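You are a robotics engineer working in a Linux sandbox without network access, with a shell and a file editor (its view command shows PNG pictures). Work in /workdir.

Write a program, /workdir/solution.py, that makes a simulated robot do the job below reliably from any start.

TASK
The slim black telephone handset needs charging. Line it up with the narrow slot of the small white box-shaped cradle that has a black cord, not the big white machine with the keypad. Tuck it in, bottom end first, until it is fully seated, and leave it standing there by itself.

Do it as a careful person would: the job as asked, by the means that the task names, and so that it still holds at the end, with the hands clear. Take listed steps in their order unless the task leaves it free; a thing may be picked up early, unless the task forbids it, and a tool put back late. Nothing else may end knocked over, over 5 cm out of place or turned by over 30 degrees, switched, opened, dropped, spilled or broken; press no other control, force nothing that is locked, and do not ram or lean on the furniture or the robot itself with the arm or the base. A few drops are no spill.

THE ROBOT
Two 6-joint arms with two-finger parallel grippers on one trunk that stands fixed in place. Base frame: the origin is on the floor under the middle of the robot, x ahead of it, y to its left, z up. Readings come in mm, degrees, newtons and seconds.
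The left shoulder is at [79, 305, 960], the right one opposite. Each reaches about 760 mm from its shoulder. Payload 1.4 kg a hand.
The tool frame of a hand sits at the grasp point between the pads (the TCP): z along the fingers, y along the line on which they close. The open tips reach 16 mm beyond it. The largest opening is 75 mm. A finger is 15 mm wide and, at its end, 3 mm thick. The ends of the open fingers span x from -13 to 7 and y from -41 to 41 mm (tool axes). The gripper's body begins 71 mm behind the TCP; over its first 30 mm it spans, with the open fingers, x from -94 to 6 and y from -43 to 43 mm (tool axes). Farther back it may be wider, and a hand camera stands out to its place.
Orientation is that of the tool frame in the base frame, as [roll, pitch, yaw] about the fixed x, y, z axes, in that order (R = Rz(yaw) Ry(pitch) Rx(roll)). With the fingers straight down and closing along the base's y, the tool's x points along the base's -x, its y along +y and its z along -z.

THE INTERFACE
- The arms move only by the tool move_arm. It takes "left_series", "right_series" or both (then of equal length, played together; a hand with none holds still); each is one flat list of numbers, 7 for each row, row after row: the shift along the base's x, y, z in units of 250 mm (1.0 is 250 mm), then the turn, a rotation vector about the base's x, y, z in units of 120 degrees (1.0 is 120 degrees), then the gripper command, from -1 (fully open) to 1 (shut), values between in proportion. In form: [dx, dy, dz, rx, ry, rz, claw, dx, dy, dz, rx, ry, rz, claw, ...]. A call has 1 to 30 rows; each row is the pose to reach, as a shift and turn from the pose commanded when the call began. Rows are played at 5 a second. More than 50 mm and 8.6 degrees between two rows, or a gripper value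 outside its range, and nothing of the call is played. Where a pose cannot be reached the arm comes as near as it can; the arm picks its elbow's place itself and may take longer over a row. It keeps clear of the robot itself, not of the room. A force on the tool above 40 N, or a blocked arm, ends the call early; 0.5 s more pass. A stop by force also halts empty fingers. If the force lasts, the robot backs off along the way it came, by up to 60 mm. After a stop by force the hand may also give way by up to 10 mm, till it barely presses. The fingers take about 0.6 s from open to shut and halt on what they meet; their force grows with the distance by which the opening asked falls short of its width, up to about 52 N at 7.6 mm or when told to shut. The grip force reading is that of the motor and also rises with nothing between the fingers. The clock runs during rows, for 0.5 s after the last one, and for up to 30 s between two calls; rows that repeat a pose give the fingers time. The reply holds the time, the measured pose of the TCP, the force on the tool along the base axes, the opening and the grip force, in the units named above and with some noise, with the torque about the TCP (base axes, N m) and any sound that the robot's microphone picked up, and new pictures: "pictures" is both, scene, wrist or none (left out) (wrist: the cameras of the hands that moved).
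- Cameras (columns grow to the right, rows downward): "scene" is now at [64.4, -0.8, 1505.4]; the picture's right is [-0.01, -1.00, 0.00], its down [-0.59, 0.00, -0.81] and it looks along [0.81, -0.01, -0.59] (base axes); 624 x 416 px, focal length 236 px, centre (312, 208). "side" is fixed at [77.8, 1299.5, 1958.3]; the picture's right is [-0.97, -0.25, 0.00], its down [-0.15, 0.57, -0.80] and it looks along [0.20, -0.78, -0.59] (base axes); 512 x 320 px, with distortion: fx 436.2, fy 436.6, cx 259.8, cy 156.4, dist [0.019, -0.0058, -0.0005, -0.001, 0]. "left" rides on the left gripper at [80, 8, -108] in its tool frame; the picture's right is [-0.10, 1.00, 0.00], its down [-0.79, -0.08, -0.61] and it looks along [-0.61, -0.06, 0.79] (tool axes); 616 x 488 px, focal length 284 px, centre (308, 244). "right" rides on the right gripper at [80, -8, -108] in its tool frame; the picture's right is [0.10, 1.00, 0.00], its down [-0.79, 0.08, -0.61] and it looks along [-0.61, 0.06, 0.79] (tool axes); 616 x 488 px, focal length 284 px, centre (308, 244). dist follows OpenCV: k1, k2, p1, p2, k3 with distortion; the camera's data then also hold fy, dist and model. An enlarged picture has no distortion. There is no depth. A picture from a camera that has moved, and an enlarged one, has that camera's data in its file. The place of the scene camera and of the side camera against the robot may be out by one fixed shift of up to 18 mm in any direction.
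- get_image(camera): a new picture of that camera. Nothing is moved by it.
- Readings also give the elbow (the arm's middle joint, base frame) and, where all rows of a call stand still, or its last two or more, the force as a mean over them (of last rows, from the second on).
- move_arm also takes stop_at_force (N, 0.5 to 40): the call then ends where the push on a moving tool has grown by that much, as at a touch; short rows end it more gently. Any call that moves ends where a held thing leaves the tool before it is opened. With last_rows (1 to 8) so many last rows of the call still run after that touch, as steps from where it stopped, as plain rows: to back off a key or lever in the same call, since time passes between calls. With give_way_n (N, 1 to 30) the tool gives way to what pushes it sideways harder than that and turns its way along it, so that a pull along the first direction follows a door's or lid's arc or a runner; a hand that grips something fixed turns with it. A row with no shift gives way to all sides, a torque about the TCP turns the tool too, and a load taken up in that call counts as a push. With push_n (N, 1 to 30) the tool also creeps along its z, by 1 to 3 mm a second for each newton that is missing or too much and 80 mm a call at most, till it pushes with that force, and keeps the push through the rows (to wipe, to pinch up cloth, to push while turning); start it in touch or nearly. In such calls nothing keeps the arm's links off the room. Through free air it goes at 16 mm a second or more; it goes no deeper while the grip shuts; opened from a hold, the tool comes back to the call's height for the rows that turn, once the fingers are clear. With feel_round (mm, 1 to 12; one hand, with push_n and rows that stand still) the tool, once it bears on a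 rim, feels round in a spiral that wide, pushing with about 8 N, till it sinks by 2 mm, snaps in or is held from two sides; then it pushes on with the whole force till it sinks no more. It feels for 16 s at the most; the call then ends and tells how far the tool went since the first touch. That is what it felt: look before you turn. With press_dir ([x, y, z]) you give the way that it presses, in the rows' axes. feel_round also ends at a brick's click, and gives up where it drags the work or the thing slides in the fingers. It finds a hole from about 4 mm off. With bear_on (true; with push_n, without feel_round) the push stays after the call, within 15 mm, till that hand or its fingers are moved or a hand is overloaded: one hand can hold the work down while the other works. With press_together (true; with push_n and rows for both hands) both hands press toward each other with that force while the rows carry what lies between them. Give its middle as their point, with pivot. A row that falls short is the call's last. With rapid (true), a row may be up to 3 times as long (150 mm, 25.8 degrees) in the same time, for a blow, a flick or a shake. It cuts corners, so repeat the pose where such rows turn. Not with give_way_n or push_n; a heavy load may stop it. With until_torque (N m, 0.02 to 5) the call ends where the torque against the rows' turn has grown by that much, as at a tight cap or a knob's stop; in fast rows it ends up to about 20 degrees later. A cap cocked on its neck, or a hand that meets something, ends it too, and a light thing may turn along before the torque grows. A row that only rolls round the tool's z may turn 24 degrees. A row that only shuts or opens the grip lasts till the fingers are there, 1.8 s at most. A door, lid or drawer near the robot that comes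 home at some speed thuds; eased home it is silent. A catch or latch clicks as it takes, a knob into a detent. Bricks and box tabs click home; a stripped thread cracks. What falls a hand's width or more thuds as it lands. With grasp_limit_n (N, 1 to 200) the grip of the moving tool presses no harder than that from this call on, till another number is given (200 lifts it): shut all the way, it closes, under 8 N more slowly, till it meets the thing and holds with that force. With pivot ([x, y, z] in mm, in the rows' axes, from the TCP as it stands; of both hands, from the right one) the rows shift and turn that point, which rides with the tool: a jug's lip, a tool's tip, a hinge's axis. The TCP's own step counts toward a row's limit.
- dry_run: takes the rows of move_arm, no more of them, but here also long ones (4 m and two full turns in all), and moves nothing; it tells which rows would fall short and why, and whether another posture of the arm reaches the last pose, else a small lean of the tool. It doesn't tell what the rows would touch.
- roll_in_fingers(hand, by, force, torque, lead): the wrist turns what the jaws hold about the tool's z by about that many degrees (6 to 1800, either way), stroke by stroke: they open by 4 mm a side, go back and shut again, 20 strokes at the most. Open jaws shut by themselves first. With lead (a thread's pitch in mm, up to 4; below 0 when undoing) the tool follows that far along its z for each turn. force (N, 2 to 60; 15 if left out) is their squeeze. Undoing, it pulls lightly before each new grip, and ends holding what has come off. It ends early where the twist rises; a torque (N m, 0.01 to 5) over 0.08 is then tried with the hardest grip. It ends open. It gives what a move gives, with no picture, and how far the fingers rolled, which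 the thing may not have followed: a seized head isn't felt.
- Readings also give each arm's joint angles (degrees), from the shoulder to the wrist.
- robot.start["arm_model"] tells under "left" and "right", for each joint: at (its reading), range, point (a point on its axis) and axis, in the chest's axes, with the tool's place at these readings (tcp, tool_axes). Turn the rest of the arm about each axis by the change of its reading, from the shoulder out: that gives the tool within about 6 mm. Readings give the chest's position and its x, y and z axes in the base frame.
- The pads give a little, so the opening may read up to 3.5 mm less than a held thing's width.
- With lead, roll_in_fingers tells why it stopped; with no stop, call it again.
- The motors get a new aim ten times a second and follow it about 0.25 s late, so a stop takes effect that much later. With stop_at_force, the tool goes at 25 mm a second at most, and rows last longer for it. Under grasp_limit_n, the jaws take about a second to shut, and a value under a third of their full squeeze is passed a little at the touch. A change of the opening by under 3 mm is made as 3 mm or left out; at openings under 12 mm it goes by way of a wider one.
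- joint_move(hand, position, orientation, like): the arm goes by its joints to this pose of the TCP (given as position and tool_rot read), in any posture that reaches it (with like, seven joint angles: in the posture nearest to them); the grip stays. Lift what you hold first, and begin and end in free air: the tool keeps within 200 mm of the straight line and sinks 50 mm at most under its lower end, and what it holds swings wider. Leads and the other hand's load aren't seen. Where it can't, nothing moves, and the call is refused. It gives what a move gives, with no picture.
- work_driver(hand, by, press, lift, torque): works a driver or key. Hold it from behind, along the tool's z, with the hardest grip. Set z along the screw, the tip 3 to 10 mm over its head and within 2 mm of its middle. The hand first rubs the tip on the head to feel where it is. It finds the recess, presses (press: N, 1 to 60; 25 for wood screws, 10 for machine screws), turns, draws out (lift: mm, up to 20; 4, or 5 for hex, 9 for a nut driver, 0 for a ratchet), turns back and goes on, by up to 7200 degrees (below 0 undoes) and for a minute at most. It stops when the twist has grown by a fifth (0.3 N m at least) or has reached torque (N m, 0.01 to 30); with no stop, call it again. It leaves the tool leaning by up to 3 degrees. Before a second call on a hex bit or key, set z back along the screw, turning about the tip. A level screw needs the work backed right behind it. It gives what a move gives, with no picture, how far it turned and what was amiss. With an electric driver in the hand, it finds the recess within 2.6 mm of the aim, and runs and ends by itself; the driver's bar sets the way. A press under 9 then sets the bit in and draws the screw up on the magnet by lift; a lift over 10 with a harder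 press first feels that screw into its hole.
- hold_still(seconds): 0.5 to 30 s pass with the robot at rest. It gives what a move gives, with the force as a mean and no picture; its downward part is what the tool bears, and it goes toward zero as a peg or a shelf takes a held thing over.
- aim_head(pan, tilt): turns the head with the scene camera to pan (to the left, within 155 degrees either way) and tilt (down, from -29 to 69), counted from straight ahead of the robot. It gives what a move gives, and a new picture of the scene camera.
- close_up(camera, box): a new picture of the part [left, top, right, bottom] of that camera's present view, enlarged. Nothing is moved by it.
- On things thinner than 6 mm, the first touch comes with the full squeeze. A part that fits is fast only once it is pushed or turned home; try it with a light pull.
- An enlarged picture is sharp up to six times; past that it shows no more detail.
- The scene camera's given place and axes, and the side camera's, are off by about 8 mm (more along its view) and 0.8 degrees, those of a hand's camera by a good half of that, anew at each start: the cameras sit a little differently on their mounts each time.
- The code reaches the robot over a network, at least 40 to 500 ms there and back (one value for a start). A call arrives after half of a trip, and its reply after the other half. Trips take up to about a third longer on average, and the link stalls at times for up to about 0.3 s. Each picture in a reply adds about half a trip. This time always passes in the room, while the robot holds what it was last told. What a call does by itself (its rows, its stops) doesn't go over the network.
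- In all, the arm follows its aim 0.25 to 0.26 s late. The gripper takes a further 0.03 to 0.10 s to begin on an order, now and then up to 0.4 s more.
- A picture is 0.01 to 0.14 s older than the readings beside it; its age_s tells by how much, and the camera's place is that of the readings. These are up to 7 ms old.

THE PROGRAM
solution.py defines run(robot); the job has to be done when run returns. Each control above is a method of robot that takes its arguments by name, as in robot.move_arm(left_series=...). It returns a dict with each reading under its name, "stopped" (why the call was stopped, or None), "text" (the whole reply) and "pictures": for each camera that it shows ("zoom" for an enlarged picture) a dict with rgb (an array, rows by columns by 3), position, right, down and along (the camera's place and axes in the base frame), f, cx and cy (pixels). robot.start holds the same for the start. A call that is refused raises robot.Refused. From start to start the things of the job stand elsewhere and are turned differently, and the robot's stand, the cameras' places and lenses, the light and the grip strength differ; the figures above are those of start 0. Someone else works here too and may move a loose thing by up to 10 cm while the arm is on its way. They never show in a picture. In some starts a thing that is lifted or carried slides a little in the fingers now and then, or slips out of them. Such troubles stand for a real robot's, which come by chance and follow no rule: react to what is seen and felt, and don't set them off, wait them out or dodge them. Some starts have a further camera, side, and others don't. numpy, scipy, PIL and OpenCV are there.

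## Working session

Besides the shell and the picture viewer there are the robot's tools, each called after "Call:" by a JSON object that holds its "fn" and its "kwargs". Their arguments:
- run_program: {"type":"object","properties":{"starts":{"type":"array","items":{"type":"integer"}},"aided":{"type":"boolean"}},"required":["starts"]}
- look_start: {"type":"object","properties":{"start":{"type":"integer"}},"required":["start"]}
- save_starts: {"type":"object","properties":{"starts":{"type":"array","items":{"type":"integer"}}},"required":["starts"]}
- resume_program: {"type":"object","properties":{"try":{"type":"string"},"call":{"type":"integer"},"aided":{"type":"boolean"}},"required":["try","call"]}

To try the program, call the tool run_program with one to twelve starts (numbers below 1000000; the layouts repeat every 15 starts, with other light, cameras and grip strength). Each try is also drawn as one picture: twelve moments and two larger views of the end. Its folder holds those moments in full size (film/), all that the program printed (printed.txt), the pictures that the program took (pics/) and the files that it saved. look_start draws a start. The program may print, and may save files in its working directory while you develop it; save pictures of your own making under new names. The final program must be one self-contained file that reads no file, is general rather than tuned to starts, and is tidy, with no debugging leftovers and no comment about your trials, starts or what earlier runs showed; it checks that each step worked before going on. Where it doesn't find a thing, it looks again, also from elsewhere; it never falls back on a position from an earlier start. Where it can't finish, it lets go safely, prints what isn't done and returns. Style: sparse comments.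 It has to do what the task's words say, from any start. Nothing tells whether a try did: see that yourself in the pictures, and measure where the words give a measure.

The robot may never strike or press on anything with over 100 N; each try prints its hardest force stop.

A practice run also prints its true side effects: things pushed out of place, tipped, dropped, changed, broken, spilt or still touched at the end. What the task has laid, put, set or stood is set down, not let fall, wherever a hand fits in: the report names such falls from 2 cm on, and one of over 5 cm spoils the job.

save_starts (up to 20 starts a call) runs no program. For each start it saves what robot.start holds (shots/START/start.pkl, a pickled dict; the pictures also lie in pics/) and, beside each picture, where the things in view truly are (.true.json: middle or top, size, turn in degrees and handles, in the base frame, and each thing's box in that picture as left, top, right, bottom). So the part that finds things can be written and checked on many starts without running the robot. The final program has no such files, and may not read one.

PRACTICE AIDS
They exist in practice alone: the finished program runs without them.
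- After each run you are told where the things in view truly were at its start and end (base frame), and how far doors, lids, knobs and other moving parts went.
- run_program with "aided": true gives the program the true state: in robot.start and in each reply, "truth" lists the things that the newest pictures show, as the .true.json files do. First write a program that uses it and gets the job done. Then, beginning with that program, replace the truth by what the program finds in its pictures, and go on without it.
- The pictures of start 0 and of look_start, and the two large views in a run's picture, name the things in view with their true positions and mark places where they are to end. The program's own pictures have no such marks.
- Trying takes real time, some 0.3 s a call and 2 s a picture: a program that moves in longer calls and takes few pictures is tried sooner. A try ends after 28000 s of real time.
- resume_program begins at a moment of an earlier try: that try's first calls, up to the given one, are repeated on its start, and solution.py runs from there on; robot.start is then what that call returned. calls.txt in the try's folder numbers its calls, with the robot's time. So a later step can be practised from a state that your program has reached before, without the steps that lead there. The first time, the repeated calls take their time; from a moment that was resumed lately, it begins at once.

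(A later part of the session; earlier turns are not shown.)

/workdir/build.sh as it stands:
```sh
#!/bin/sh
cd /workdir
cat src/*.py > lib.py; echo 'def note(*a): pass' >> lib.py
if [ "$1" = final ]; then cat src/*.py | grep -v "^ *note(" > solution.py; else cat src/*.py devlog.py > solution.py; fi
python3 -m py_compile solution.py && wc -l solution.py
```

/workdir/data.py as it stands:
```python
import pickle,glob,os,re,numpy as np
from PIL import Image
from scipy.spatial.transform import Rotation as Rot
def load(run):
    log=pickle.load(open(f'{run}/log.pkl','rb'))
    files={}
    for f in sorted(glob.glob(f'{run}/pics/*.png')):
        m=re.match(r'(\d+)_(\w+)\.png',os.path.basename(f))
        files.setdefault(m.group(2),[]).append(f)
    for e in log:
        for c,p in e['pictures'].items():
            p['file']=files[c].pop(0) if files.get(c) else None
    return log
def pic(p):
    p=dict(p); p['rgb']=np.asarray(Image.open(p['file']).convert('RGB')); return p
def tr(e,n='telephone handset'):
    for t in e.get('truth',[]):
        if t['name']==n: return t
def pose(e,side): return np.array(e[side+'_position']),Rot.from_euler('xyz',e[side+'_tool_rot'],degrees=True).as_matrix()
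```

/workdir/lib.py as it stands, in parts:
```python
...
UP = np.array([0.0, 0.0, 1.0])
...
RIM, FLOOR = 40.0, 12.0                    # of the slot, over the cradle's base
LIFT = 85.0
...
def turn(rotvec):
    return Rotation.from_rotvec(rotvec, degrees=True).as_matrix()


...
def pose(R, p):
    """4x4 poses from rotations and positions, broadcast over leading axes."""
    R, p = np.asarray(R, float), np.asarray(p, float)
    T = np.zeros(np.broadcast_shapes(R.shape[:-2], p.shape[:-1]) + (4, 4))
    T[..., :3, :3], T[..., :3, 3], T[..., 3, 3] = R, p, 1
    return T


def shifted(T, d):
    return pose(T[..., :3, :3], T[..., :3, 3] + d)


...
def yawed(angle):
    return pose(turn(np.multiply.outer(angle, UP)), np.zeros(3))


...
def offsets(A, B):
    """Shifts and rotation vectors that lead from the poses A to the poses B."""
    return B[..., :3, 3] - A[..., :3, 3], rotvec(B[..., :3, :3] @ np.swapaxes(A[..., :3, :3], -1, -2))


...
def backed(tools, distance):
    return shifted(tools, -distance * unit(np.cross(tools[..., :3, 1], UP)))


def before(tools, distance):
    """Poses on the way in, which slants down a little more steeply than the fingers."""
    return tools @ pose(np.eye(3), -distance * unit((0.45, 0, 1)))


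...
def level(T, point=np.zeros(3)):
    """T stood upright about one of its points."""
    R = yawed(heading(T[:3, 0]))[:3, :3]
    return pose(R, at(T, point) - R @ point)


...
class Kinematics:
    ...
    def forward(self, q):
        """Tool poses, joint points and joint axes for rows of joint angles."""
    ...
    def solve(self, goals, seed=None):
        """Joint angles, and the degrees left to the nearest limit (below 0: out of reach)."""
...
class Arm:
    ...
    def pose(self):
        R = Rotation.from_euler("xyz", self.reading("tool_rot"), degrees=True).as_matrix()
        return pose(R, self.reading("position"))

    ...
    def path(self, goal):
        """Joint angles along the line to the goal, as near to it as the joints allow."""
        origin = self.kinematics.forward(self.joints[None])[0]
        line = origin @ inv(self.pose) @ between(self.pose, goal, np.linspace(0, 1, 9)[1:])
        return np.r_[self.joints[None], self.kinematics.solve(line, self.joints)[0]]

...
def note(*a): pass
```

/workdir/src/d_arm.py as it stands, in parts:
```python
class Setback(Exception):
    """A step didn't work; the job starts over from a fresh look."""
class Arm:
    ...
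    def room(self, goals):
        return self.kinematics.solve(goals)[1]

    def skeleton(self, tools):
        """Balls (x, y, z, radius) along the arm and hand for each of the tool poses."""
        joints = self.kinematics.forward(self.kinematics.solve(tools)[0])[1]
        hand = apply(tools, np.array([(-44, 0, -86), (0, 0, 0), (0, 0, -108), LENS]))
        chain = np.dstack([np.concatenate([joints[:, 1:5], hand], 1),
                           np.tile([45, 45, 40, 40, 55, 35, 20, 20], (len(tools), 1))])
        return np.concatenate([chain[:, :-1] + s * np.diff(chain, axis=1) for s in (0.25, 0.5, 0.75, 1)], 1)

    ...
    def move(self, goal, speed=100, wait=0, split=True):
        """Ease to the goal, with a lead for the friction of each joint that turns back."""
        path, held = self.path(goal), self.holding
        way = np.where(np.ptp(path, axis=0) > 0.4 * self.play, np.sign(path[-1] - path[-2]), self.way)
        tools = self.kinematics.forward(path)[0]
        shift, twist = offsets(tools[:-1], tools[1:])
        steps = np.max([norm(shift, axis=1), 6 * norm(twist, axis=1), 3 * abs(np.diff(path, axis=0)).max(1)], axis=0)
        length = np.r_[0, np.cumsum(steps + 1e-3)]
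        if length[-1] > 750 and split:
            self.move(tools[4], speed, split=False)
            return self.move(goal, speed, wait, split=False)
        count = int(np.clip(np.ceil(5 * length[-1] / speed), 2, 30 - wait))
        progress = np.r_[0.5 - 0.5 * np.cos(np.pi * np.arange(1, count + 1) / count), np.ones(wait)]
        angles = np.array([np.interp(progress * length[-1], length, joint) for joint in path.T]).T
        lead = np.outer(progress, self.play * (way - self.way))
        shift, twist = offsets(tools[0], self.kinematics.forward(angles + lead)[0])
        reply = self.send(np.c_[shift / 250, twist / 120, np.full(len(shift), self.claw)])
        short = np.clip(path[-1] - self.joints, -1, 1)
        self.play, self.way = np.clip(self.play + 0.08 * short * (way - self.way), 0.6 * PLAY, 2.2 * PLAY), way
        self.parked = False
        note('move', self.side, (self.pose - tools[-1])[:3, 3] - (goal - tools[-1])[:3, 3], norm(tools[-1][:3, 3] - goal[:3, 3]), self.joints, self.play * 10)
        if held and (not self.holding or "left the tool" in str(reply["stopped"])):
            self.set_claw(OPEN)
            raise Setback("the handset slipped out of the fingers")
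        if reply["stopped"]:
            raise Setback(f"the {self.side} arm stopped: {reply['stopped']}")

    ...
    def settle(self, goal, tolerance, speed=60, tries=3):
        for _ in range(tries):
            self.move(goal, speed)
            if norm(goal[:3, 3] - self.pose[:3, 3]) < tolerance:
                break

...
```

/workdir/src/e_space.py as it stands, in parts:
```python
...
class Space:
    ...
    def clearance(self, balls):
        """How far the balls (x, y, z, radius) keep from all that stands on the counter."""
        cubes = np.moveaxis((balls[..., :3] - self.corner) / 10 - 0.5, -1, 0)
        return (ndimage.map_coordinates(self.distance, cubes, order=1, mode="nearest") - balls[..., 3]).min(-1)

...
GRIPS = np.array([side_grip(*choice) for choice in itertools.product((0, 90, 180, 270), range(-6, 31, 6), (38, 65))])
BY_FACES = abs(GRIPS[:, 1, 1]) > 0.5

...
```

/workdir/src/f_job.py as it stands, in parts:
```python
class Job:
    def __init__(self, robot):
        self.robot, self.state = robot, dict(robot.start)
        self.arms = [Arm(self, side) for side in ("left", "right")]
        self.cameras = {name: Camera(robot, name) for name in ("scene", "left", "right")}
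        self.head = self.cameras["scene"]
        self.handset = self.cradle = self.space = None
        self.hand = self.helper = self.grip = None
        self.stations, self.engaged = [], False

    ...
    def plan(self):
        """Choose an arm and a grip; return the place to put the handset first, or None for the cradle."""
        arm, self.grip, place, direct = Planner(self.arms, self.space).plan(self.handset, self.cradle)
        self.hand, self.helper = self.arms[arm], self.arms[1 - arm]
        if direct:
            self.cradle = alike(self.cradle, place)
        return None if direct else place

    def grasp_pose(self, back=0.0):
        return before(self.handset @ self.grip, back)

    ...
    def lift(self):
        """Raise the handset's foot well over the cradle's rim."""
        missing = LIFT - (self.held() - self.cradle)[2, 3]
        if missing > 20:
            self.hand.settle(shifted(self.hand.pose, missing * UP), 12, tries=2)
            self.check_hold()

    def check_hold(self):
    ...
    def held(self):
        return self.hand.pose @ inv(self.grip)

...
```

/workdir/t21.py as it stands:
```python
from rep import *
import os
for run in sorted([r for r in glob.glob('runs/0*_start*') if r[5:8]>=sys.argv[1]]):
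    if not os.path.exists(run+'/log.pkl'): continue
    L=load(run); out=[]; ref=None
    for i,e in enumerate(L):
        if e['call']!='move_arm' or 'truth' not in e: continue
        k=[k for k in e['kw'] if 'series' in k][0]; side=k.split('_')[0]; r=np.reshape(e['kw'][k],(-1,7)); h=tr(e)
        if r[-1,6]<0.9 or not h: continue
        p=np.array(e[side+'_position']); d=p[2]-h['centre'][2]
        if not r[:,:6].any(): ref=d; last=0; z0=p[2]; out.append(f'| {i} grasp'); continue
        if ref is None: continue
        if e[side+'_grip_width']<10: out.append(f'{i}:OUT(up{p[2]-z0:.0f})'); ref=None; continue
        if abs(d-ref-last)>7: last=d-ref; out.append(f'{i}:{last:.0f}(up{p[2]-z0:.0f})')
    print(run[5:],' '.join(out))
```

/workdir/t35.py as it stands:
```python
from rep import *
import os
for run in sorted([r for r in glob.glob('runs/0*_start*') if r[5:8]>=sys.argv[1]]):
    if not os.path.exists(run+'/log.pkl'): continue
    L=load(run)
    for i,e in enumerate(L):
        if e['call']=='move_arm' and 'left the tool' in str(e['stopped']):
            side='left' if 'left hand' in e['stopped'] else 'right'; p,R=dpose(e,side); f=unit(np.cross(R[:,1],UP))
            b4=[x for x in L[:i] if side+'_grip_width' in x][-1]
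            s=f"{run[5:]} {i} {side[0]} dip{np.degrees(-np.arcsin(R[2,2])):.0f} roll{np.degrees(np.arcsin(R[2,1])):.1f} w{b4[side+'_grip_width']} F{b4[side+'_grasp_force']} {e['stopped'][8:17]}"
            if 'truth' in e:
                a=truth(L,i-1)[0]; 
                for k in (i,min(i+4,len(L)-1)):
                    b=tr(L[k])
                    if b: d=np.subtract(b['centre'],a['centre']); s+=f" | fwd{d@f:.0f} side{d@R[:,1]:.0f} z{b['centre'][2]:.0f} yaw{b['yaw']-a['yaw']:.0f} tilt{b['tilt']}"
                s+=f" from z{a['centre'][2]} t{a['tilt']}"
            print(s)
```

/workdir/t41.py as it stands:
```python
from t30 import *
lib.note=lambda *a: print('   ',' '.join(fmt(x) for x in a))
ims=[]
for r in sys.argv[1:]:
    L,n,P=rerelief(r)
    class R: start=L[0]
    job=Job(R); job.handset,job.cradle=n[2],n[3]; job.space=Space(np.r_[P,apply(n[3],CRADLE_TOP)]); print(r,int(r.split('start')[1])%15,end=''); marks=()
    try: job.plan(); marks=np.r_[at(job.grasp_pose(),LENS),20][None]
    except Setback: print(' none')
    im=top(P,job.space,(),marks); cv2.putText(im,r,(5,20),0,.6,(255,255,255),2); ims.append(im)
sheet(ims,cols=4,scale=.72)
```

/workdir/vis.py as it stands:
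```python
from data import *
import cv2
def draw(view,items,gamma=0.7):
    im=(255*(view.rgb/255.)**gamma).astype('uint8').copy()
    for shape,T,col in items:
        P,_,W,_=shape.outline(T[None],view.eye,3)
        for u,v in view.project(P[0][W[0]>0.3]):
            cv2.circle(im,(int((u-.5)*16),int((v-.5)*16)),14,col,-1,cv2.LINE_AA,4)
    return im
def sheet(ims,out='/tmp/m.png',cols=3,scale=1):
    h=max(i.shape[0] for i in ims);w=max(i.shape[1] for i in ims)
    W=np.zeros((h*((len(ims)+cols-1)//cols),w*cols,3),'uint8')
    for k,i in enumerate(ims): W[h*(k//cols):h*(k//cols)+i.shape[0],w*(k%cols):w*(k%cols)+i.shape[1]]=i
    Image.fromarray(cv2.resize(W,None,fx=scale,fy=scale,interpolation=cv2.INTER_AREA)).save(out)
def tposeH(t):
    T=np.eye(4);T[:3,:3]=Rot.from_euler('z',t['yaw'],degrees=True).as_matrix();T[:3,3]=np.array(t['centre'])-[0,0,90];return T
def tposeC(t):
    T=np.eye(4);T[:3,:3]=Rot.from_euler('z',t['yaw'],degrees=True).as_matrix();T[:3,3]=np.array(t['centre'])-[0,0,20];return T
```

```bash
cd /workdir && python3 t21.py 018 | cut -c1-200; python3 t35.py 018; for r in 56 71; do python3 rep.py runs/018_start$r m 14 75 | grep -v "^[0-9]* move\|locate" | cut -c1-170 | awk '/setback/{c++} c<1 || !d++ {print}' | head -58; done
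```

```text
018_start103 | 24 grasp 25:63(up63) | 58 grasp
018_start202 | 25 grasp
018_start203 | 24 grasp
018_start35 | 26 grasp
018_start45 | 27 grasp
018_start51 | 29 grasp 30:41(up70)
018_start52 | 25 grasp 26:84(up84) | 51 grasp
018_start56 | 25 grasp | 64 grasp 66:155(up101)
018_start67 | 25 grasp | 66 grasp
018_start71 | 27 grasp | 67 grasp
018_start52 26 r dip-6 roll-0.0 w28.1 F14.9 in row 8  | fwd-4 side9 z1005 yaw-4 tilt0 | fwd-4 side9 z1005 yaw-4 tilt0 from z1005.0 t1
018_start56 66 l dip3 roll0.9 w28.1 F14.9 in row 2  | fwd146 side6 z951 yaw-177 tilt98 | fwd147 side4 z940 yaw-268 tilt90 from z1067.0 t3
14 survey <571.9 155.2 915.0 y139 t0.0,0.0> <539.0 -107.2 915.0 y1 t0.0,0.0>  TRUE H[593.0, 154.0, 1005.0] y135.0 C[550.0, -110.0, 935.0] y0.0
14 plan 1 1 <545.0 25.0 915.0 y135 t0.0,0.0> [91.7  0.  19.5] [ 0.6  0.7 -0.2] 20.13 25.00 
  15 t35 r d[161.7 456.6   9. ] w[ 12.3 -27.6  48.3] n16 -> [ 495.7   75.2 1206.5] g75.0 
  16 t37 r d[   3.4   -8.4 -119.9] w[-0.8  0.3 -0.6] n8 -> [ 500.7   72.6 1084.5] g75.0 
17 refit <596.1 148.9 906.8 y143 t-3.0,2.3> 0.98 0.98  TRUE H[593.0, 154.0, 1005.0] y135.0
  18 t41 r d[ 63.9  39.6 -35.2] w[ 1.3 -1.6 -0.4] n8 -> [ 560.7  110.3 1051.3] g75.0 
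  19 t42 r d[  0.8  -0.4 -13.9] w[-1.3  1.8  0.2] n2 -> [ 562.4  109.7 1039. ] g75.0 
20 refit <597.8 148.3 907.8 y137 t-1.1,0.6> 1.00 1.00  TRUE H[593.0, 154.0, 1005.0] y135.0
  21 t46 r d[ 27.3  33.  -28.7] w[ 0.2  0.2 -0.6] n5 -> [ 593.2  139.4 1011.1] g75.0 
22 refit <596.2 150.3 908.4 y136 t-0.8,0.6> 0.97 0.98  TRUE H[593.0, 154.0, 1005.0] y135.0
  23 t50 r d[ 4.  12.2 -8.9] w[ 0.1 -0.   0.2] n2 -> [ 597.5  153.  1002.3] g75.0 
24 refit <596.8 150.2 910.1 y137 t-1.4,0.9> 0.99 0.97  TRUE H[593.0, 154.0, 1005.0] y135.0
  25 t56 r d[0. 0. 0.] w[0. 0. 0.] n7 -> [ 597.7  153.  1002.6] g49.9 
  26 t58 r d[ 0.  -0.1 85. ] w[ 0. -0. -0.] n8 -> [ 595.6  151.5 1070.1] g49.9 
  27 t60 r d[ 1.6  1.1 35.5] w[ 3.3 -4.2 -0. ] n2 -> [ 600.3  154.4 1087.2] g49.9 
28 hold <597.7 153.3 995.3 y137 t-1.0,0.5> 0.84 0.98 -1.90  TRUE H[593.0, 158.0, 1089.0] y137.0
28 convey 0 [56.8 48.2 42.8 41.8 43.9 49.3 58.4 69.9 76.3] 
  29 t65 r d[ -56.4 -132.8   -9.1] w[-1.3  1.1 -3.4] n12 -> [ 540.9   23.7 1086.2] g49.9 
30 hold <538.0 24.0 992.4 y135 t-0.6,0.8> 0.82 0.97 0.02  TRUE H[533.0, 28.0, 1089.0] y134.0
  31 t69 r d[  6.7   1.  -61.7] w[-0.7  0.5 -0.9] n7 -> [ 544.7   22.1 1039.1] g49.9 
  32 t70 r d[-1.9  6.1 -6. ] w[-0.3  0.   0.3] n2 -> [ 544.7   24.7 1032. ] g49.9 
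  33 t71 r d[-1.2  1.9 -5.9] w[0.7 0.5 0.5] n2 -> [ 543.5   27.3 1026.4] g49.9 
  34 t72 r d[ 3.8 -5.7 -6. ] w[-0.  -0.  -0.6] n2 -> [ 544.8   26.4 1019.9] g49.9 
  35 t73 r d[ 0.2 -1.4 -6. ] w[-0.  -0.1 -0.1] n2 -> [ 545.7   23.8 1015.5] g49.9 
  36 t74 r d[-1.9  3.6 -6.1] w[-0.3 -0.1 -0.2] n2 -> [ 545.7   25.1 1009.6] g49.9 
  37 t76 r d[ 0.7 -2.6 -5.9] w[0.2 0.1 0.5] n2 -> [ 545.4   23.9 1003. ] g49.9 
  38 t77 r d[-1.6  3.2 -6.1] w[-0.  -0.3 -0. ] n2 -> [ 545.7   26.5 1001. ] g49.9 
  39 t78 r d[ 0.2 -3.2 -5.9] w[-0.3  0.7  0.1] n2 -> [ 546.5   24.8 1000.7] g49.9 
  40 t80 r d[0. 0. 0.] w[0. 0. 0.] n7 -> [ 546.4   25.  1000.7] g75.0 
  41 t82 r d[-43.7 -42.6  48.7] w[-0.2 -0.8  0.1] n8 -> [ 505.8  -14.5 1046.7] g75.0 
  42 t84 r d[-22.1 -22.5  69.7] w[ 0.4 -0.8 -0. ] n4 -> [ 482.2  -39.4 1109.1] g75.0 
  43 t86 r d[ 5.2  2.5 89.9] w[-0.6  1.2 -0. ] n6 -> [ 485.   -36.9 1207.6] g75.0 
  44 t89 r d[-145.1 -343.1   -7.5] w[-11.1  28.6 -44.5] n13 -> [ 341.3 -380.7 1199.5] g75.0 
53 survey <526.9 31.9 915.0 y136 t0.0,0.0> <539.6 -107.4 915.0 y1 t0.0,0.0>  TRUE H[541.0, 30.0, 1005.0] y134.0 C[550.0, -110.0, 935.0] y0.0
53 plan 0 0 <539.6 -107.4 927.0 y-179 t0.0,0.0> [132.5  -0.   13.9] [ 0.7 -0.7 -0.1] 16.94 25.00 
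  54 t109 l d[ 105.8 -267.6   11.9] w[-14.  -31.4 -42.8] n12 -> [ 442.4  115.8 1214. ] g75.0 
  55 t111 l d[ -1.7   0.8 -95.3] w[ 0.3 -1.5  0.4] n7 -> [ 445.3  114.8 1112.8] g75.0 
56 refit <535.5 29.9 922.4 y138 t-0.2,0.6> 1.00 0.98  TRUE H[541.0, 30.0, 1005.0] y134.0
  57 t116 l d[ 49.6 -43.6 -13.8] w[-0.9 -1.  -0. ] n6 -> [ 491.9   74.2 1097.7] g75.0 
  58 t117 l d[ 1.2 -2.  -6.8] w[ 0.3  0.9 -0. ] n2 -> [ 493.1   70.7 1094.4] g75.0 
59 refit <533.2 33.5 921.3 y134 t0.1,1.2> 0.99 1.00  TRUE H[541.0, 30.0, 1005.0] y134.0
  60 t120 l d[ 33.5 -28.7 -32.3] w[0.2 0.7 0.1] n5 -> [ 526.3   41.  1060.3] g75.0 
61 refit <543.5 28.9 924.8 y-35 t-0.1,1.1> 0.99 0.99  TRUE H[541.0, 30.0, 1005.0] y134.0
  62 t123 l d[ 19.7 -12.   -2.3] w[-0.3 -0.4 -0.2] n2 -> [ 545.2   30.  1058.4] g75.0 
63 refit <541.2 32.3 920.7 y-39 t-1.0,-0.2> 1.00 0.99  TRUE H[541.0, 30.0, 1005.0] y134.0
  64 t131 l d[0. 0. 0.] w[0. 0. 0.] n7 -> [ 546.3   28.6 1059.3] g28.1 
  65 t133 l d[-4.1  1.8 88.9] w[0.1 0.3 0. ] n8 -> [ 543.9   29.9 1122.4] g28.1 
  66 t134 l d[ 3.4 -1.7 25.4] w[-1.7 -4.2  0. ] n2 -> [ 549.8   26.8 1160.2] g25.1 stopped in row 2 (left hand): the held thing left the tool; the commanded pose is now t
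  67 t137 l d[0. 0. 0.] w[0. 0. 0.] n7 -> [ 550.    27.1 1159. ] g75.0 
67 setback the handset slipped out of the fingers 
14 survey <590.2 161.1 915.0 y139 t0.0,0.0> <555.0 -101.1 915.0 y1 t0.0,0.0>  TRUE H[593.0, 154.0, 1005.0] y135.0 C[550.0, -110.0, 935.0] y0.0
14 plan 0 1 <590.2 161.1 915.0 y180 t0.0,0.0> [77.9 -0.  45. ] [ 0.7 -0.6 -0.5] 4.59 22.25 
  15 t31 l d[ 194.8 -169.2  -37.1] w[ -3.8  -9.6 -42.1] n9 -> [ 531.4  213.8 1163.8] g75.1 
  16 t33 l d[ -7.1   6.5 -44.4] w[-0.1  0.3  0.7] n5 -> [ 529.6  216.  1115.6] g75.1 
17 refit <579.3 159.9 919.8 y136 t2.2,3.8> 0.98 0.99  TRUE H[593.0, 154.0, 1005.0] y135.0
  18 t36 l d[ 26.6 -36.5 -60.4] w[0.1 1.1 0.4] n6 -> [ 552.1  182.  1064.2] g75.1 
19 refit <589.6 148.5 921.0 y132 t-1.2,0.3> 1.00 0.99  TRUE H[593.0, 154.0, 1005.0] y135.0
  20 t39 l d[ 34.9 -26.3 -32.4] w[ 0.1 -1.5 -0. ] n5 -> [ 585.2  156.1 1029.2] g75.1 
  21 t40 l d[ -4.5   0.5 -12.3] w[0.1 1.2 0. ] n2 -> [ 583.8  156.9 1018. ] g75.1 
  22 t41 l d[-2.9 -2.3  6.6] w[-0.2  0.3 -1.3] n2 -> [ 580.1  154.9 1018.1] g75.1 
23 refit <589.4 156.8 921.0 y145 t-0.9,0.6> 1.00 0.99  TRUE H[593.0, 154.0, 1005.0] y135.0
  24 t44 l d[13.1 10.5 -9.7] w[ 0.4 -1.6  1.7] n2 -> [ 592.6  161.2 1017.4] g75.1 
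  25 t45 l d[-6.6 -8.7 -8.4] w[-0.3  2.  -1.7] n2 -> [ 588.6  156.8 1008.9] g75.1 
26 refit <587.0 155.9 920.6 y-45 t-0.6,0.7> 1.00 0.99  TRUE H[593.0, 154.0, 1005.0] y135.0
  27 t52 l d[0. 0. 0.] w[0. 0. 0.] n7 -> [ 588.5  156.4 1008.6] g27.8 
  28 t54 l d[ 1.2 -0.2 90.3] w[-0.1 -0.7  0. ] n8 -> [ 585.4  157.  1085.2] g27.8 
29 hold <582.5 155.0 995.2 y138 t-0.8,1.9> 0.93 0.99 0.01  TRUE H[589.0, 155.0, 1081.0] y140.0
29 convey 0 [19.5 28.8 39.2 46.1 46.6 47.1 47.7 48.3 49. ] 
  30 t60 l d[5.  5.2 8.6] w[ 0.5 -2.5 42.1] n16 -> [ 590.   162.7 1090.7] g27.8 
31 hold <590.5 164.8 1000.9 y-177 t1.2,-0.0> 0.92 0.96 -0.14  TRUE H[591.0, 163.0, 1089.0] y-179.0
  32 t63 l d[ -0.6   2.1 -37.7] w[-2.1 -1.8  0.3] n6 -> [ 591.9  162.5 1046.5] g27.8 
  33 t64 l d[-2.8 -5.4 -6. ] w[-0.2  0.4 -0.7] n2 -> [ 588.1  159.3 1039.2] g27.8 
  34 t65 l d[  4.5   5.  -18.9] w[ 1.4  1.2 -0.3] n2 -> [ 589.1  160.8 1034. ] g27.8 
  35 t66 l d[ 1.3  1.4 -5.8] w[-0.5 -0.2  1.4] n2 -> [ 590.5  161.2 1028.3] g27.8 
  36 t68 l d[-0.5 -1.  -6.2] w[ 0.5  0.2 -1.1] n2 -> [ 590.3  161.2 1022. ] g27.8 
  37 t68 l d[-0.8 -2.2 -5.8] w[-0.2 -0.2  0.6] n2 -> [ 590.8  160.1 1016. ] g27.8 
  38 t70 l d[-0.1  2.6 -6.1] w[-0.3  0.4  0.1] n2 -> [ 590.5  162.  1009.8] g27.8 
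  39 t71 l d[-1. -3. -6.] w[ 0.5 -0.1 -0.7] n2 -> [ 591.6  160.6 1007.3] g27.8 
  40 t72 l d[-1.3  1.5 -5.8] w[-0.1  0.4  0.9] n2 -> [ 593.1  160.  1006.7] g27.8 
  41 t73 l d[-4.5  3.4 -8.6] w[ 0.7  2.1 -0.6] n2 -> [ 593.4  162.  1006.1] g27.8 
  42 t75 l d[0. 0. 0.] w[0. 0. 0.] n7 -> [ 589.8  163.1 1000.7] g74.7 
  43 t78 l d[-41.8  -1.2  75.8] w[-0.9 -2.3  0.4] n8 -> [ 547.7  164.2 1062.7] g74.7 
  44 t79 l d[-23.6  -0.1  72.3] w[-0. -0. -0.] n4 -> [ 526.1  163.7 1134.2] g74.7 
  45 t80 l d[ 4.  -1.6 22.6] w[ 0.5  1.2 -0. ] n2 -> [ 527.3  162.8 1164.7] g74.7 
  46 t83 l d[-187.4  217.3   35.6] w[-0.  10.3 -0.7] n10 -> [ 343.3  380.  1197.3] g74.7 
57 survey <593.1 173.9 915.0 y-163 t0.0,0.0> <554.9 -101.2 915.0 y1 t0.0,0.0>  TRUE H[596.0, 161.0, 1005.0] y-178.0 C[550.0, -110.0, 935.0] y0.0
57 plan 0 0 <554.9 -101.2 927.0 y-179 t0.0,0.0> [91.7 -0.  19.5] [ 0.9  0.3 -0.2] 4.48 25.00 
  58 t104 l d[ 141.7 -241.9   12.1] w[  3.8 -29.   17. ] n10 -> [ 480.4  136.1 1210.9] g74.7 
  59 t106 l d[   3.9    6.  -126.4] w[0.2 1.6 0.3] n8 -> [ 483.5  141.8 1090.9] g74.7 
60 refit <602.8 160.0 913.4 y-165 t-0.9,-0.9> 0.98 0.92  TRUE H[596.0, 161.0, 1005.0] y-178.0
  61 t110 l d[ 66.    2.  -35.8] w[-0.1 -0.9 -0.4] n7 -> [ 547.2  145.5 1049.2] g74.7 
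62 refit <604.3 163.2 917.2 y-169 t-0.5,-1.1> 0.98 0.90  TRUE H[596.0, 161.0, 1005.0] y-178.0
  63 t113 l d[ 43.7  15.  -29.4] w[ 0.   0.1 -0.1] n5 -> [ 590.9  159.1 1021.6] g74.7 
64 refit <601.8 165.5 915.1 y13 t-0.3,-1.4> 1.00 0.98  TRUE H[596.0, 161.0, 1005.0] y-178.0
  65 t116 l d[  5.8   8.2 -19.4] w[0.5 1.  0. ] n2 -> [ 599.8  166.  1008.3] g74.7 
66 refit <598.2 167.0 918.2 y21 t-0.8,0.1> 1.00 0.97  TRUE H[596.0, 161.0, 1005.0] y-178.0
  67 t124 l d[0. 0. 0.] w[0. 0. 0.] n7 -> [ 600.1  166.  1006.1] g27.8 
  68 t126 l d[-2.1  0.9 98.7] w[-0.4 -1.  -0. ] n8 -> [ 598.5  166.  1077.5] g27.8 
  69 t127 l d[ 1.4  1.1 11.8] w[-1.9 -3.6  0.9] n2 -> [ 600.3  166.4 1095.8] g27.8 
70 hold <597.1 164.6 1003.4 y18 t-0.7,0.0> 0.92 0.90 -1.45  TRUE H[596.0, 165.0, 1094.0] y-161.0
70 convey 0 [42.  34.1 34.5 43.4 61.4 61.  39.1 30.6 30. ] 
  71 t133 l d[ -45.7 -271.4  -17.5] w[  1.7   2.1 -16.3] n17 -> [ 553.7  -99.  1087.3] g27.8 
72 hold <550.0 -97.9 984.5 y2 t0.8,-0.4> 0.92 0.92 8.96  TRUE H[550.0, -99.0, 1085.0] y-177.0
72 stations [120.  25. 490. -32.] [155.  25. 490. -32.] 7.28 19.22 35.00 
  73 t137 r d[116.8 -43.1 -47.7] w[-0.  -0.7 28.3] n9 -> [ 452.4 -422.1 1145.3] g75.1 
end clock 195.1
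```

```bash
cd /workdir && cat > t43.py <<'E'
from rep import *
import os
rows=[]
for run in sorted([r for r in glob.glob('runs/0*_start*') if r[5:8]>=sys.argv[1]]):
    if not os.path.exists(run+'/log.pkl'): continue
    L=load(run); st=dict(L[0]); J=type('J',(),{'state':st}); arms={s:Arm(J,s) for s in('left','right')}
    gr=None; prev={}
    for i,e in enumerate(L):
        if e['call']!='move_arm': continue
        k=[k for k in e['kw'] if 'series' in k][0]; side=k.split('_')[0]; r=np.reshape(e['kw'][k],(-1,7)); a=arms[side]
        q0=a.joints; T0=a.pose; st.update(e); q1=a.joints
        if r[-1,6]>.9 and not r[:,:6].any(): gr=side; qg=q1-q0; continue
        if gr==side and r[-1,2]>.2 and not e['stopped']:
            K=a.kinematics; F,pts,ax=K.forward(q0[None]); goal=pose(turn(r[-1,3:6]*120)@F[0,:3,:3],F[0,:3,3]+r[-1,:3]*250)
            qc=K.solve(goal[None],q0)[0][0]; tau=np.cross(ax[0],F[0,:3,3]-pts[0])[:,2]
            h=tr(e) if 'truth' in e else None
            print(run[5:],side[0],'cmd',(qc-q0)[1:4],'err',(q1-qc)[1:4],'last',prev[side][1:4],'arm',tau[1:4].round(),'pitch %.1f'%np.degrees(np.arcsin(a.pose[2,2])-np.arcsin(T0[2,2])),'dz %.0f'%(a.pose-T0)[2,3],'tilt',h and h['tilt'])
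        if gr==side: gr=None
        prev[side]=q1-q0
E
python3 t43.py 016
```

```text
016_start200 r cmd [  2.6 -23.8  22.2] err [0.  1.4 0.1] last [ 1.9 -1.1 -0.9] arm [-620. -460. -209.] pitch -2.1 dz 70 tilt None
016_start201 r cmd [  5.2 -28.7  23.4] err [0.2 1.4 0.5] last [ 0.9  2.6 -3.6] arm [-545. -435. -183.] pitch -2.0 dz 76 tilt None
016_start202 l cmd [  2. -22.  21.] err [0.4 0.3 0.7] last [ 2.  -0.1 -1.7] arm [-477. -430. -178.] pitch -2.3 dz 74 tilt None
016_start202 r cmd [  0.7 -20.6  20.7] err [0.5 0.9 0.3] last [ 6.4 -1.2 -4.4] arm [-631. -457. -208.] pitch -2.2 dz 67 tilt None
016_start203 l cmd [ -4.  -16.4  19.5] err [1.9 1.7 0.9] last [ 0.1  2.7 -4.1] arm [-550. -462. -223.] pitch -3.6 dz 61 tilt None
016_start204 r cmd [ 10.1 -35.6  26.9] err [-2.2  3.9 -1.4] last [ 0.   1.6 -0.9] arm [-533. -403. -152.] pitch -1.4 dz 74 tilt None
016_start205 r cmd [  0.9 -21.1  21.5] err [0.2 1.5 0.4] last [ 2.2 -1.4 -0.9] arm [-656. -475. -225.] pitch -3.1 dz 65 tilt None
016_start206 r cmd [  4.5 -27.8  23.3] err [-0.1  2.   0.4] last [ 3.4 -4.2  0.1] arm [-684. -486. -234.] pitch -2.3 dz 67 tilt None
016_start206 r cmd [  3.1 -25.   22.9] err [ 0.8 -0.6  2.1] last [ 2.5 -2.9 -2. ] arm [-565. -384. -132.] pitch -1.4 dz 73 tilt None
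016_start207 r cmd [  3.9 -25.6  21.6] err [-0.   1.3  0.1] last [ 0.   1.3 -0.8] arm [-422. -368. -116.] pitch -1.1 dz 81 tilt None
016_start208 r cmd [  0.8 -20.8  21. ] err [0.4 1.  0.2] last [ 2.2 -0.5 -2. ] arm [-620. -464. -215.] pitch -2.5 dz 69 tilt None
016_start209 r cmd [  0.6 -21.1  20.7] err [0.2 1.9 0.8] last [ 0.   2.5 -2.9] arm [-634. -464. -214.] pitch -3.2 dz 67 tilt None
016_start210 r cmd [  3.3 -24.1  22.2] err [ 0.2  1.  -0.3] last [ 2.1 -0.8 -0.7] arm [-504. -427. -175.] pitch -2.0 dz 74 tilt None
016_start211 l cmd [  4.1 -26.6  22.6] err [0.8 0.  1.6] last [  3.9 -10.6   6.3] arm [-650. -480. -228.] pitch -2.5 dz 69 tilt None
017_start103 r cmd [ -0.1 -19.3  19.4] err [0.5 0.2 1.5] last [ 0.  -0.8  1. ] arm [-621. -461. -212.] pitch -2.2 dz 74 tilt 3
017_start107 l cmd [ -0.6 -19.8  20.4] err [0.4 1.8 0.5] last [ 1.5  1.  -1.7] arm [-560. -461. -213.] pitch -2.6 dz 71 tilt 3
017_start202 r cmd [ -1.7 -16.4  18.9] err [ 1.4  1.4 -0.3] last [ 2.9 -1.3 -2.2] arm [-625. -427. -181.] pitch -2.1 dz 59 tilt 2
017_start203 l cmd [ -2.7 -16.2  19.9] err [1.4 1.6 0.5] last [ 0.1 -0.6 -0.2] arm [-543. -467. -227.] pitch -4.4 dz 54 tilt 5
017_start206 r cmd [  3.5 -25.8  22.4] err [0.5 0.9 1.1] last [ 3.2 -3.5  0.3] arm [-684. -485. -233.] pitch -2.5 dz 67 tilt 3
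017_start206 l cmd [ -7.5 -11.3  19. ] err [1.7 1.2 0.8] last [ 2.5 -0.1 -2.2] arm [-565. -443. -223.] pitch -3.5 dz 60 tilt 4
017_start208 r cmd [ -0.1 -19.3  20.3] err [ 0.8 -0.2  1.3] last [ 2.4 -1.3 -1. ] arm [-621. -463. -214.] pitch -2.7 dz 70 tilt 4
017_start45 r cmd [  3.6 -24.7  21.1] err [0.2 1.  0.7] last [ 3.7 -4.8  0.7] arm [-520. -432. -179.] pitch -1.8 dz 74 tilt 2
017_start45 r cmd [  2.9 -24.7  21.7] err [-0.4  3.2 -0.1] last [ 0.2  0.3 -0.4] arm [-518. -432. -180.] pitch -2.4 dz 71 tilt 5
017_start56 r cmd [  3.9 -26.8  22.8] err [0.6 0.8 1.5] last [ 3.1 -3.4  0.3] arm [-684. -483. -231.] pitch -2.9 dz 65 tilt 3
017_start71 r cmd [  1.6 -22.4  20.8] err [0.7 0.3 1.7] last [ 4.  -5.9  2.3] arm [-691. -487. -237.] pitch -2.7 dz 67 tilt 3
017_start71 l cmd [ -5.  -14.8  18.7] err [0.8 1.4 1.9] last [0.  0.5 0.7] arm [-549. -468. -240.] pitch -3.0 dz 66 tilt 3
018_start103 r cmd [ -1.4 -17.2  19.4] err [1.6 0.1 0.4] last [ 3.2 -2.7 -0.6] arm [-622. -460. -214.] pitch -2.8 dz 63 tilt 3
018_start103 r cmd [ -0.5 -18.6  20.3] err [0.8 1.5 0.4] last [10.3 -8.5  0. ] arm [-619. -460. -213.] pitch -3.7 dz 60 tilt 5
018_start202 r cmd [ -1.8 -16.3  18. ] err [1.4 1.4 0.8] last [ 2.7 -3.6  0.7] arm [-626. -427. -181.] pitch -2.3 dz 57 tilt 3
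018_start203 l cmd [ -4.1 -15.6  19.7] err [1.7 1.1 0.7] last [ 2.2 -0.5 -1.8] arm [-562. -455. -215.] pitch -3.4 dz 64 tilt 5
018_start35 r cmd [  0.8 -21.8  21.1] err [-0.2  2.7 -0.4] last [ 0.5  2.2 -3.2] arm [-614. -451. -201.] pitch -1.8 dz 72 tilt 6
018_start45 r cmd [ -0.1 -18.7  20.4] err [0.1 1.3 0.2] last [-0.1  0.3 -0.5] arm [-497. -437. -191.] pitch -3.1 dz 65 tilt 3
018_start51 r cmd [  0.9 -21.8  19.8] err [-0.   2.6  1.2] last [0.1 0.6 0.3] arm [-544. -434. -184.] pitch -2.6 dz 70 tilt 1
018_start52 r cmd [ -1.  -16.1  18.7] err [0.4 1.4 0.2] last [ 0.   4.4 -3.6] arm [-610. -419. -175.] pitch -2.1 dz 58 tilt 3
018_start56 r cmd [  3.4 -25.7  22.4] err [0.7 0.  2.3] last [ 3.8 -4.8  1. ] arm [-682. -474. -223.] pitch -3.0 dz 67 tilt 3
018_start56 l cmd [ -4.4 -15.4  20.1] err [1.5 1.1 0.7] last [ 4.7 -4.6 -0.7] arm [-534. -462. -225.] pitch -3.4 dz 63 tilt 3
018_start67 l cmd [  3.  -22.8  21.1] err [-0.3  0.7  0.8] last [-0.4  0.5 -0.9] arm [-470. -412. -161.] pitch -2.1 dz 75 tilt 3
018_start67 r cmd [  2.3 -23.4  21.1] err [ 0.9 -0.1  1.6] last [ 4.4 -5.7  1. ] arm [-631. -455. -204.] pitch -2.3 dz 70 tilt 3
018_start71 l cmd [  1.5 -22.4  20.1] err [0.6 0.6 1.7] last [0.6 0.1 1. ] arm [-524. -412. -161.] pitch -1.7 dz 77 tilt 2
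018_start71 l cmd [ -5.5 -14.6  19.1] err [ 2.1 -0.2  2.4] last [ 2.   0.3 -2.6] arm [-527. -420. -187.] pitch -2.6 dz 71 tilt 4
```

```bash
cd /workdir && python3 - <<'E'
def sub(path,a,b,n=1):
    s=open(path).read(); assert s.count(a)>=1,(path,a); open(path,'w').write(s.replace(a,b,n))
s=open('src/e_space.py').read()
i=s.index('BY_FACES = ')
s=s[:i]+'''# Cost of each grip: a hold by the faces and near the middle is the most secure.
HANDLING = 15 + 10 * abs(GRIPS[:, 0, 1]) + 0.4 * (GRIPS[:, 2, 3] - 90) + 5 * GRIPS[:, 2, 2]


class Planner:
    """Chooses arm and grip, and a place to put the handset first if no one grip serves well from here to the cradle."""

    def __init__(self, arms, space):
        self.arms, self.space = arms, space

    def tightness(self, places):
        """A cost for each arm, place and grip that grows as the degrees or millimetres to spare run out."""
        tools = (places[:, None] @ GRIPS).reshape(-1, 4, 4)
        _, distinct, index = np.unique(tools.round(2), axis=0, return_index=True, return_inverse=True)
        tools = tools[distinct]
        probes = [tools, backed(tools, -20), backed(tools, 25), shifted(tools, (LIFT + 10) * UP)]
        spare = np.full((2, len(tools)), 30.0)
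        for row, arm in zip(spare, self.arms):
            for probe in probes:
                row[row > 0] = np.minimum(row[row > 0], 1.5 * arm.room(probe[row > 0]))
            for back in (0, 30, 60, 100, 140):
                balls = arm.skeleton(before(tools[row > 0], back))
                row[row > 0] = np.minimum(row[row > 0], self.space.clearance(balls))
        return np.where(spare > 0, (30 - spare) ** 2 / 18, np.inf)[:, index].reshape(2, len(places), len(GRIPS))

    def plan(self, handset, cradle):
        """The arm's index, the grip, where the handset goes next, and whether that is the cradle."""
        places = shifted(cradle, FLOOR * UP) @ yawed(np.array([0, 180]))
        take, there = self.tightness(handset[None]) + HANDLING, self.tightness(places)
        if (take + there).min() > 35:
            halfway = self.space.places(handset)
            places, there = np.r_[places, halfway], np.concatenate([there, self.tightness(halfway)], 1)
        direct, (shift, twist) = np.arange(len(places)) < 2, offsets(handset, places)
        remaining = np.where(direct, 0, np.inf)
        for _ in range(2):
            onward = HANDLING + (there + remaining[:, None]).min(1, keepdims=True)
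            remaining = np.minimum(remaining, (there + onward).min((0, 2)))
        cost = take + there + (remaining + ~direct * (0.02 * norm(shift, axis=1) + 0.02 * norm(twist, axis=1)))[:, None]
        if np.isinf(cost.min()):
            raise Setback("no arm can take the handset to the cradle")
        arm, place, grip = np.unravel_index(np.argmin(cost), cost.shape)
        note('plan', arm, places[place], GRIPS[grip, 2, 3], (handset @ GRIPS)[grip, :3, 2], take[arm, 0, grip] - HANDLING[grip], there[arm, place, grip], remaining[place], cost.min())
        return arm, GRIPS[grip], places[place], direct[place]
'''
open('src/e_space.py','w').write(s)
J='src/f_job.py'
sub(J,'''        """Raise the handset's foot well over the cradle's rim."""
        missing = LIFT - (self.held() - self.cradle)[2, 3]
        if missing > 20:
            self.hand.settle(shifted(self.hand.pose, missing * UP), 12, tries=2)
            self.check_hold()
''','''        """Raise the handset's foot well over the cradle's rim, righting it as the arm sags under the weight."""
        upright = level(self.held(), self.grip_point)
        height = (upright - self.cradle)[2, 3]
        if height < LIFT - 20:
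            for share in (0.3, 0.4, 1):
                self.hand.move(shifted(upright, share * (LIFT - height) * UP) @ self.grip, 50)
            self.check_hold()
''')
sub('src/d_arm.py',"speed), 2, 30 - wait)","speed), 3, 30 - wait)")
E
./build.sh; python3 t41.py 016_start20{0..9} 016_start21{0,1} 017_start{107,56,67,71} 018_start{52,56,67,71,202,35} 015_start108
```

```text
1086 solution.py
016_start200 5    plan 1 <602.0 -211.1 927.0 y179 t0.0,0.0> 93.80 [ 1.  -0.2 -0.2] 9.13 0.00 0.00 24.61
016_start201 6    plan 1 <545.0 -153.6 927.0 y0 t0.0,0.0> 90.00 [ 0.7  0.6 -0.5] 0.00 0.50 0.00 13.00
016_start202 7    plan 1 <561.9 -108.1 927.0 y-0 t0.0,0.0> 128.85 [0.  1.  0.1] 4.67 0.00 0.00 35.74
016_start203 8    plan 0 <559.4 -52.6 927.0 y-0 t0.0,0.0> 90.00 [ 0.9 -0.2 -0.3] 0.00 0.50 0.00 13.95
016_start204 9    plan 1 <546.8 -121.5 927.0 y0 t0.0,0.0> 94.16 [ 0.9 -0.  -0.4] 0.00 2.24 0.00 16.87
016_start205 10    plan 1 <606.5 -216.6 927.0 y-0 t0.0,0.0> 93.80 [ 0.6  0.7 -0.2] 0.00 0.00 0.00 15.48
016_start206 11    plan 1 <455.0 -35.0 915.0 y165 t0.0,0.0> 93.80 [ 0.7  0.7 -0.2] 1.36 0.00 15.27 47.15
016_start207 12    plan 1 <564.1 -104.9 927.0 y0 t0.0,0.0> 90.00 [ 0.2  0.8 -0.5] 0.00 0.50 0.00 13.00
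016_start208 13    plan 1 <550.4 -182.9 927.0 y179 t0.0,0.0> 90.00 [ 0.7  0.6 -0.4] 0.00 0.50 0.00 13.47
016_start209 14    plan 1 <539.2 -162.8 927.0 y-0 t0.0,0.0> 90.00 [ 0.8  0.5 -0.4] 3.72 0.50 0.00 17.19
016_start210 0    plan 1 <587.4 -155.2 927.0 y-179 t0.0,0.0> 90.00 [ 0.6  0.6 -0.5] 0.00 0.50 0.00 13.00
016_start211 1    plan 0 <556.8 -150.1 927.0 y-45 t0.0,0.0> 93.80 [ 0.6 -0.7 -0.2] 0.25 0.00 0.00 15.73
017_start107 2    plan 0 <542.8 -51.9 927.0 y0 t0.0,0.0> 90.00 [ 0.9 -0.3 -0.3] 0.26 0.50 0.00 14.22
017_start56 11    plan 1 <455.0 -5.0 915.0 y165 t0.0,0.0> 93.80 [ 0.6  0.7 -0.2] 0.01 0.00 13.14 43.11
017_start67 7    plan 1 <542.3 -106.5 927.0 y1 t0.0,0.0> 106.27 [ 0.1  1.  -0.1] 0.44 0.00 0.00 21.43
017_start71 11    plan 1 <425.0 -5.0 915.0 y165 t0.0,0.0> 106.27 [ 0.7  0.7 -0.1] 0.25 0.00 13.00 49.43
018_start52 7    plan 1 <566.6 -102.3 927.0 y0 t0.0,0.0> 135.00 [0.  1.  0.1] 12.83 0.00 0.00 46.35
018_start56 11    plan 1 <455.0 -5.0 915.0 y165 t0.0,0.0> 93.80 [ 0.6  0.7 -0.2] 0.00 0.00 13.14 43.10
018_start67 7    plan 0 <545.0 55.0 915.0 y45 t0.0,0.0> 90.00 [ 0.9  0.2 -0.5] 24.35 0.00 13.00 63.11
018_start71 11    plan 1 <425.0 -5.0 915.0 y165 t0.0,0.0> 106.27 [ 0.7  0.7 -0.1] 1.01 0.00 13.00 50.21
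018_start202 7    plan 1 <560.3 -107.7 927.0 y-0 t0.0,0.0> 118.00 [0.1 1.  0. ] 1.85 0.00 0.00 28.05
018_start35 5    plan 1 <613.2 -206.5 927.0 y180 t0.0,0.0> 93.80 [ 1.  -0.2 -0.2] 2.26 0.00 0.00 17.74
015_start108 3    plan 1 <551.5 -227.6 927.0 y179 t0.0,0.0> 135.00 [0.3 1.  0. ] 4.01 0.00 0.00 37.01
```

```bash
cd /workdir && python3 - <<'E'
def sub(path,a,b,n=1):
    s=open(path).read(); assert s.count(a)>=1,(path,a); open(path,'w').write(s.replace(a,b,n))
S='src/e_space.py'
sub(S,'''5 * GRIPS[:, 2, 2]
''','''5 * GRIPS[:, 2, 2]
SKEWS = np.array([0, -10, 10])             # degrees by which the shutting jaws may turn the handset
''')
sub(S,'''"""The arm's index, the grip, where the handset goes next, and whether that is the cradle."""''','''"""The arm's index, the grip, its skew, where the handset goes next, and whether that is the cradle."""''')
sub(S,'''        take, there = self.tightness(handset[None]) + HANDLING, self.tightness(places)
''','''        skewed = self.tightness(handset @ yawed(SKEWS)) + HANDLING + 0.6 * abs(SKEWS)[:, None]
        take, there = skewed.min(1, keepdims=True), self.tightness(places)
''')
sub(S,"take[arm, 0, grip] - HANDLING[grip], there","SKEWS[skewed[arm, :, grip].argmin()], take[arm, 0, grip] - HANDLING[grip], there")
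sub(S,"return arm, GRIPS[grip], places","return arm, GRIPS[grip], SKEWS[skewed[arm, :, grip].argmin()], places")
J='src/f_job.py'
sub(J,"arm, self.grip, place, direct =","arm, self.grip, self.skew, place, direct =")
sub(J,"self.stations, self.engaged = [], False","self.stations, self.skew, self.engaged = [], 0, False")
sub(J,"before(self.handset @ self.grip, back)","before(self.handset @ yawed(self.skew) @ self.grip, back)")
E
./build.sh; python3 t41.py 016_start20{0,2,6} 017_start{56,67} 018_start{52,67,71,202} 015_start108
```

```text
1088 solution.py
016_start200 5    plan 1 <602.0 -211.1 927.0 y179 t0.0,0.0> 93.80 [ 1.  -0.2 -0.2] 0 9.13 0.00 0.00 24.61
016_start202 7    plan 1 <561.9 -108.1 927.0 y-0 t0.0,0.0> 106.27 [ 0.   1.  -0.1] -10 6.49 0.00 0.00 27.47
016_start206 11    plan 1 <455.0 -35.0 915.0 y165 t0.0,0.0> 93.80 [ 0.7  0.7 -0.2] 0 1.36 0.00 15.27 47.15
017_start56 11    plan 0 <515.0 25.0 915.0 y-165 t0.0,0.0> 90.00 [ 0.7 -0.6 -0.5] 10 12.00 0.00 13.00 41.45
017_start67 7    plan 1 <542.3 -106.5 927.0 y1 t0.0,0.0> 106.27 [ 0.1  1.  -0.1] 0 0.44 0.00 0.00 21.43
018_start52 7    plan 1 <566.6 -102.3 927.0 y0 t0.0,0.0> 106.27 [ 0.   1.  -0.1] -10 9.73 0.00 0.00 30.72
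018_start67 7    plan 1 <542.1 -106.4 927.0 y1 t0.0,0.0> 118.00 [-0.2  1.   0. ] -10 6.05 0.00 0.00 32.25
018_start71 11    plan 0 <515.0 25.0 915.0 y-165 t0.0,0.0> 90.00 [ 0.7 -0.6 -0.5] 10 7.27 0.00 13.00 37.01
018_start202 7    plan 1 <560.3 -107.7 927.0 y-0 t0.0,0.0> 106.27 [ 0.1  1.  -0.1] -10 6.00 0.00 0.00 26.99
015_start108 3    plan 1 <551.5 -227.6 927.0 y179 t0.0,0.0> 93.80 [ 0.3  0.9 -0.2] -10 17.70 0.00 0.00 33.18
```

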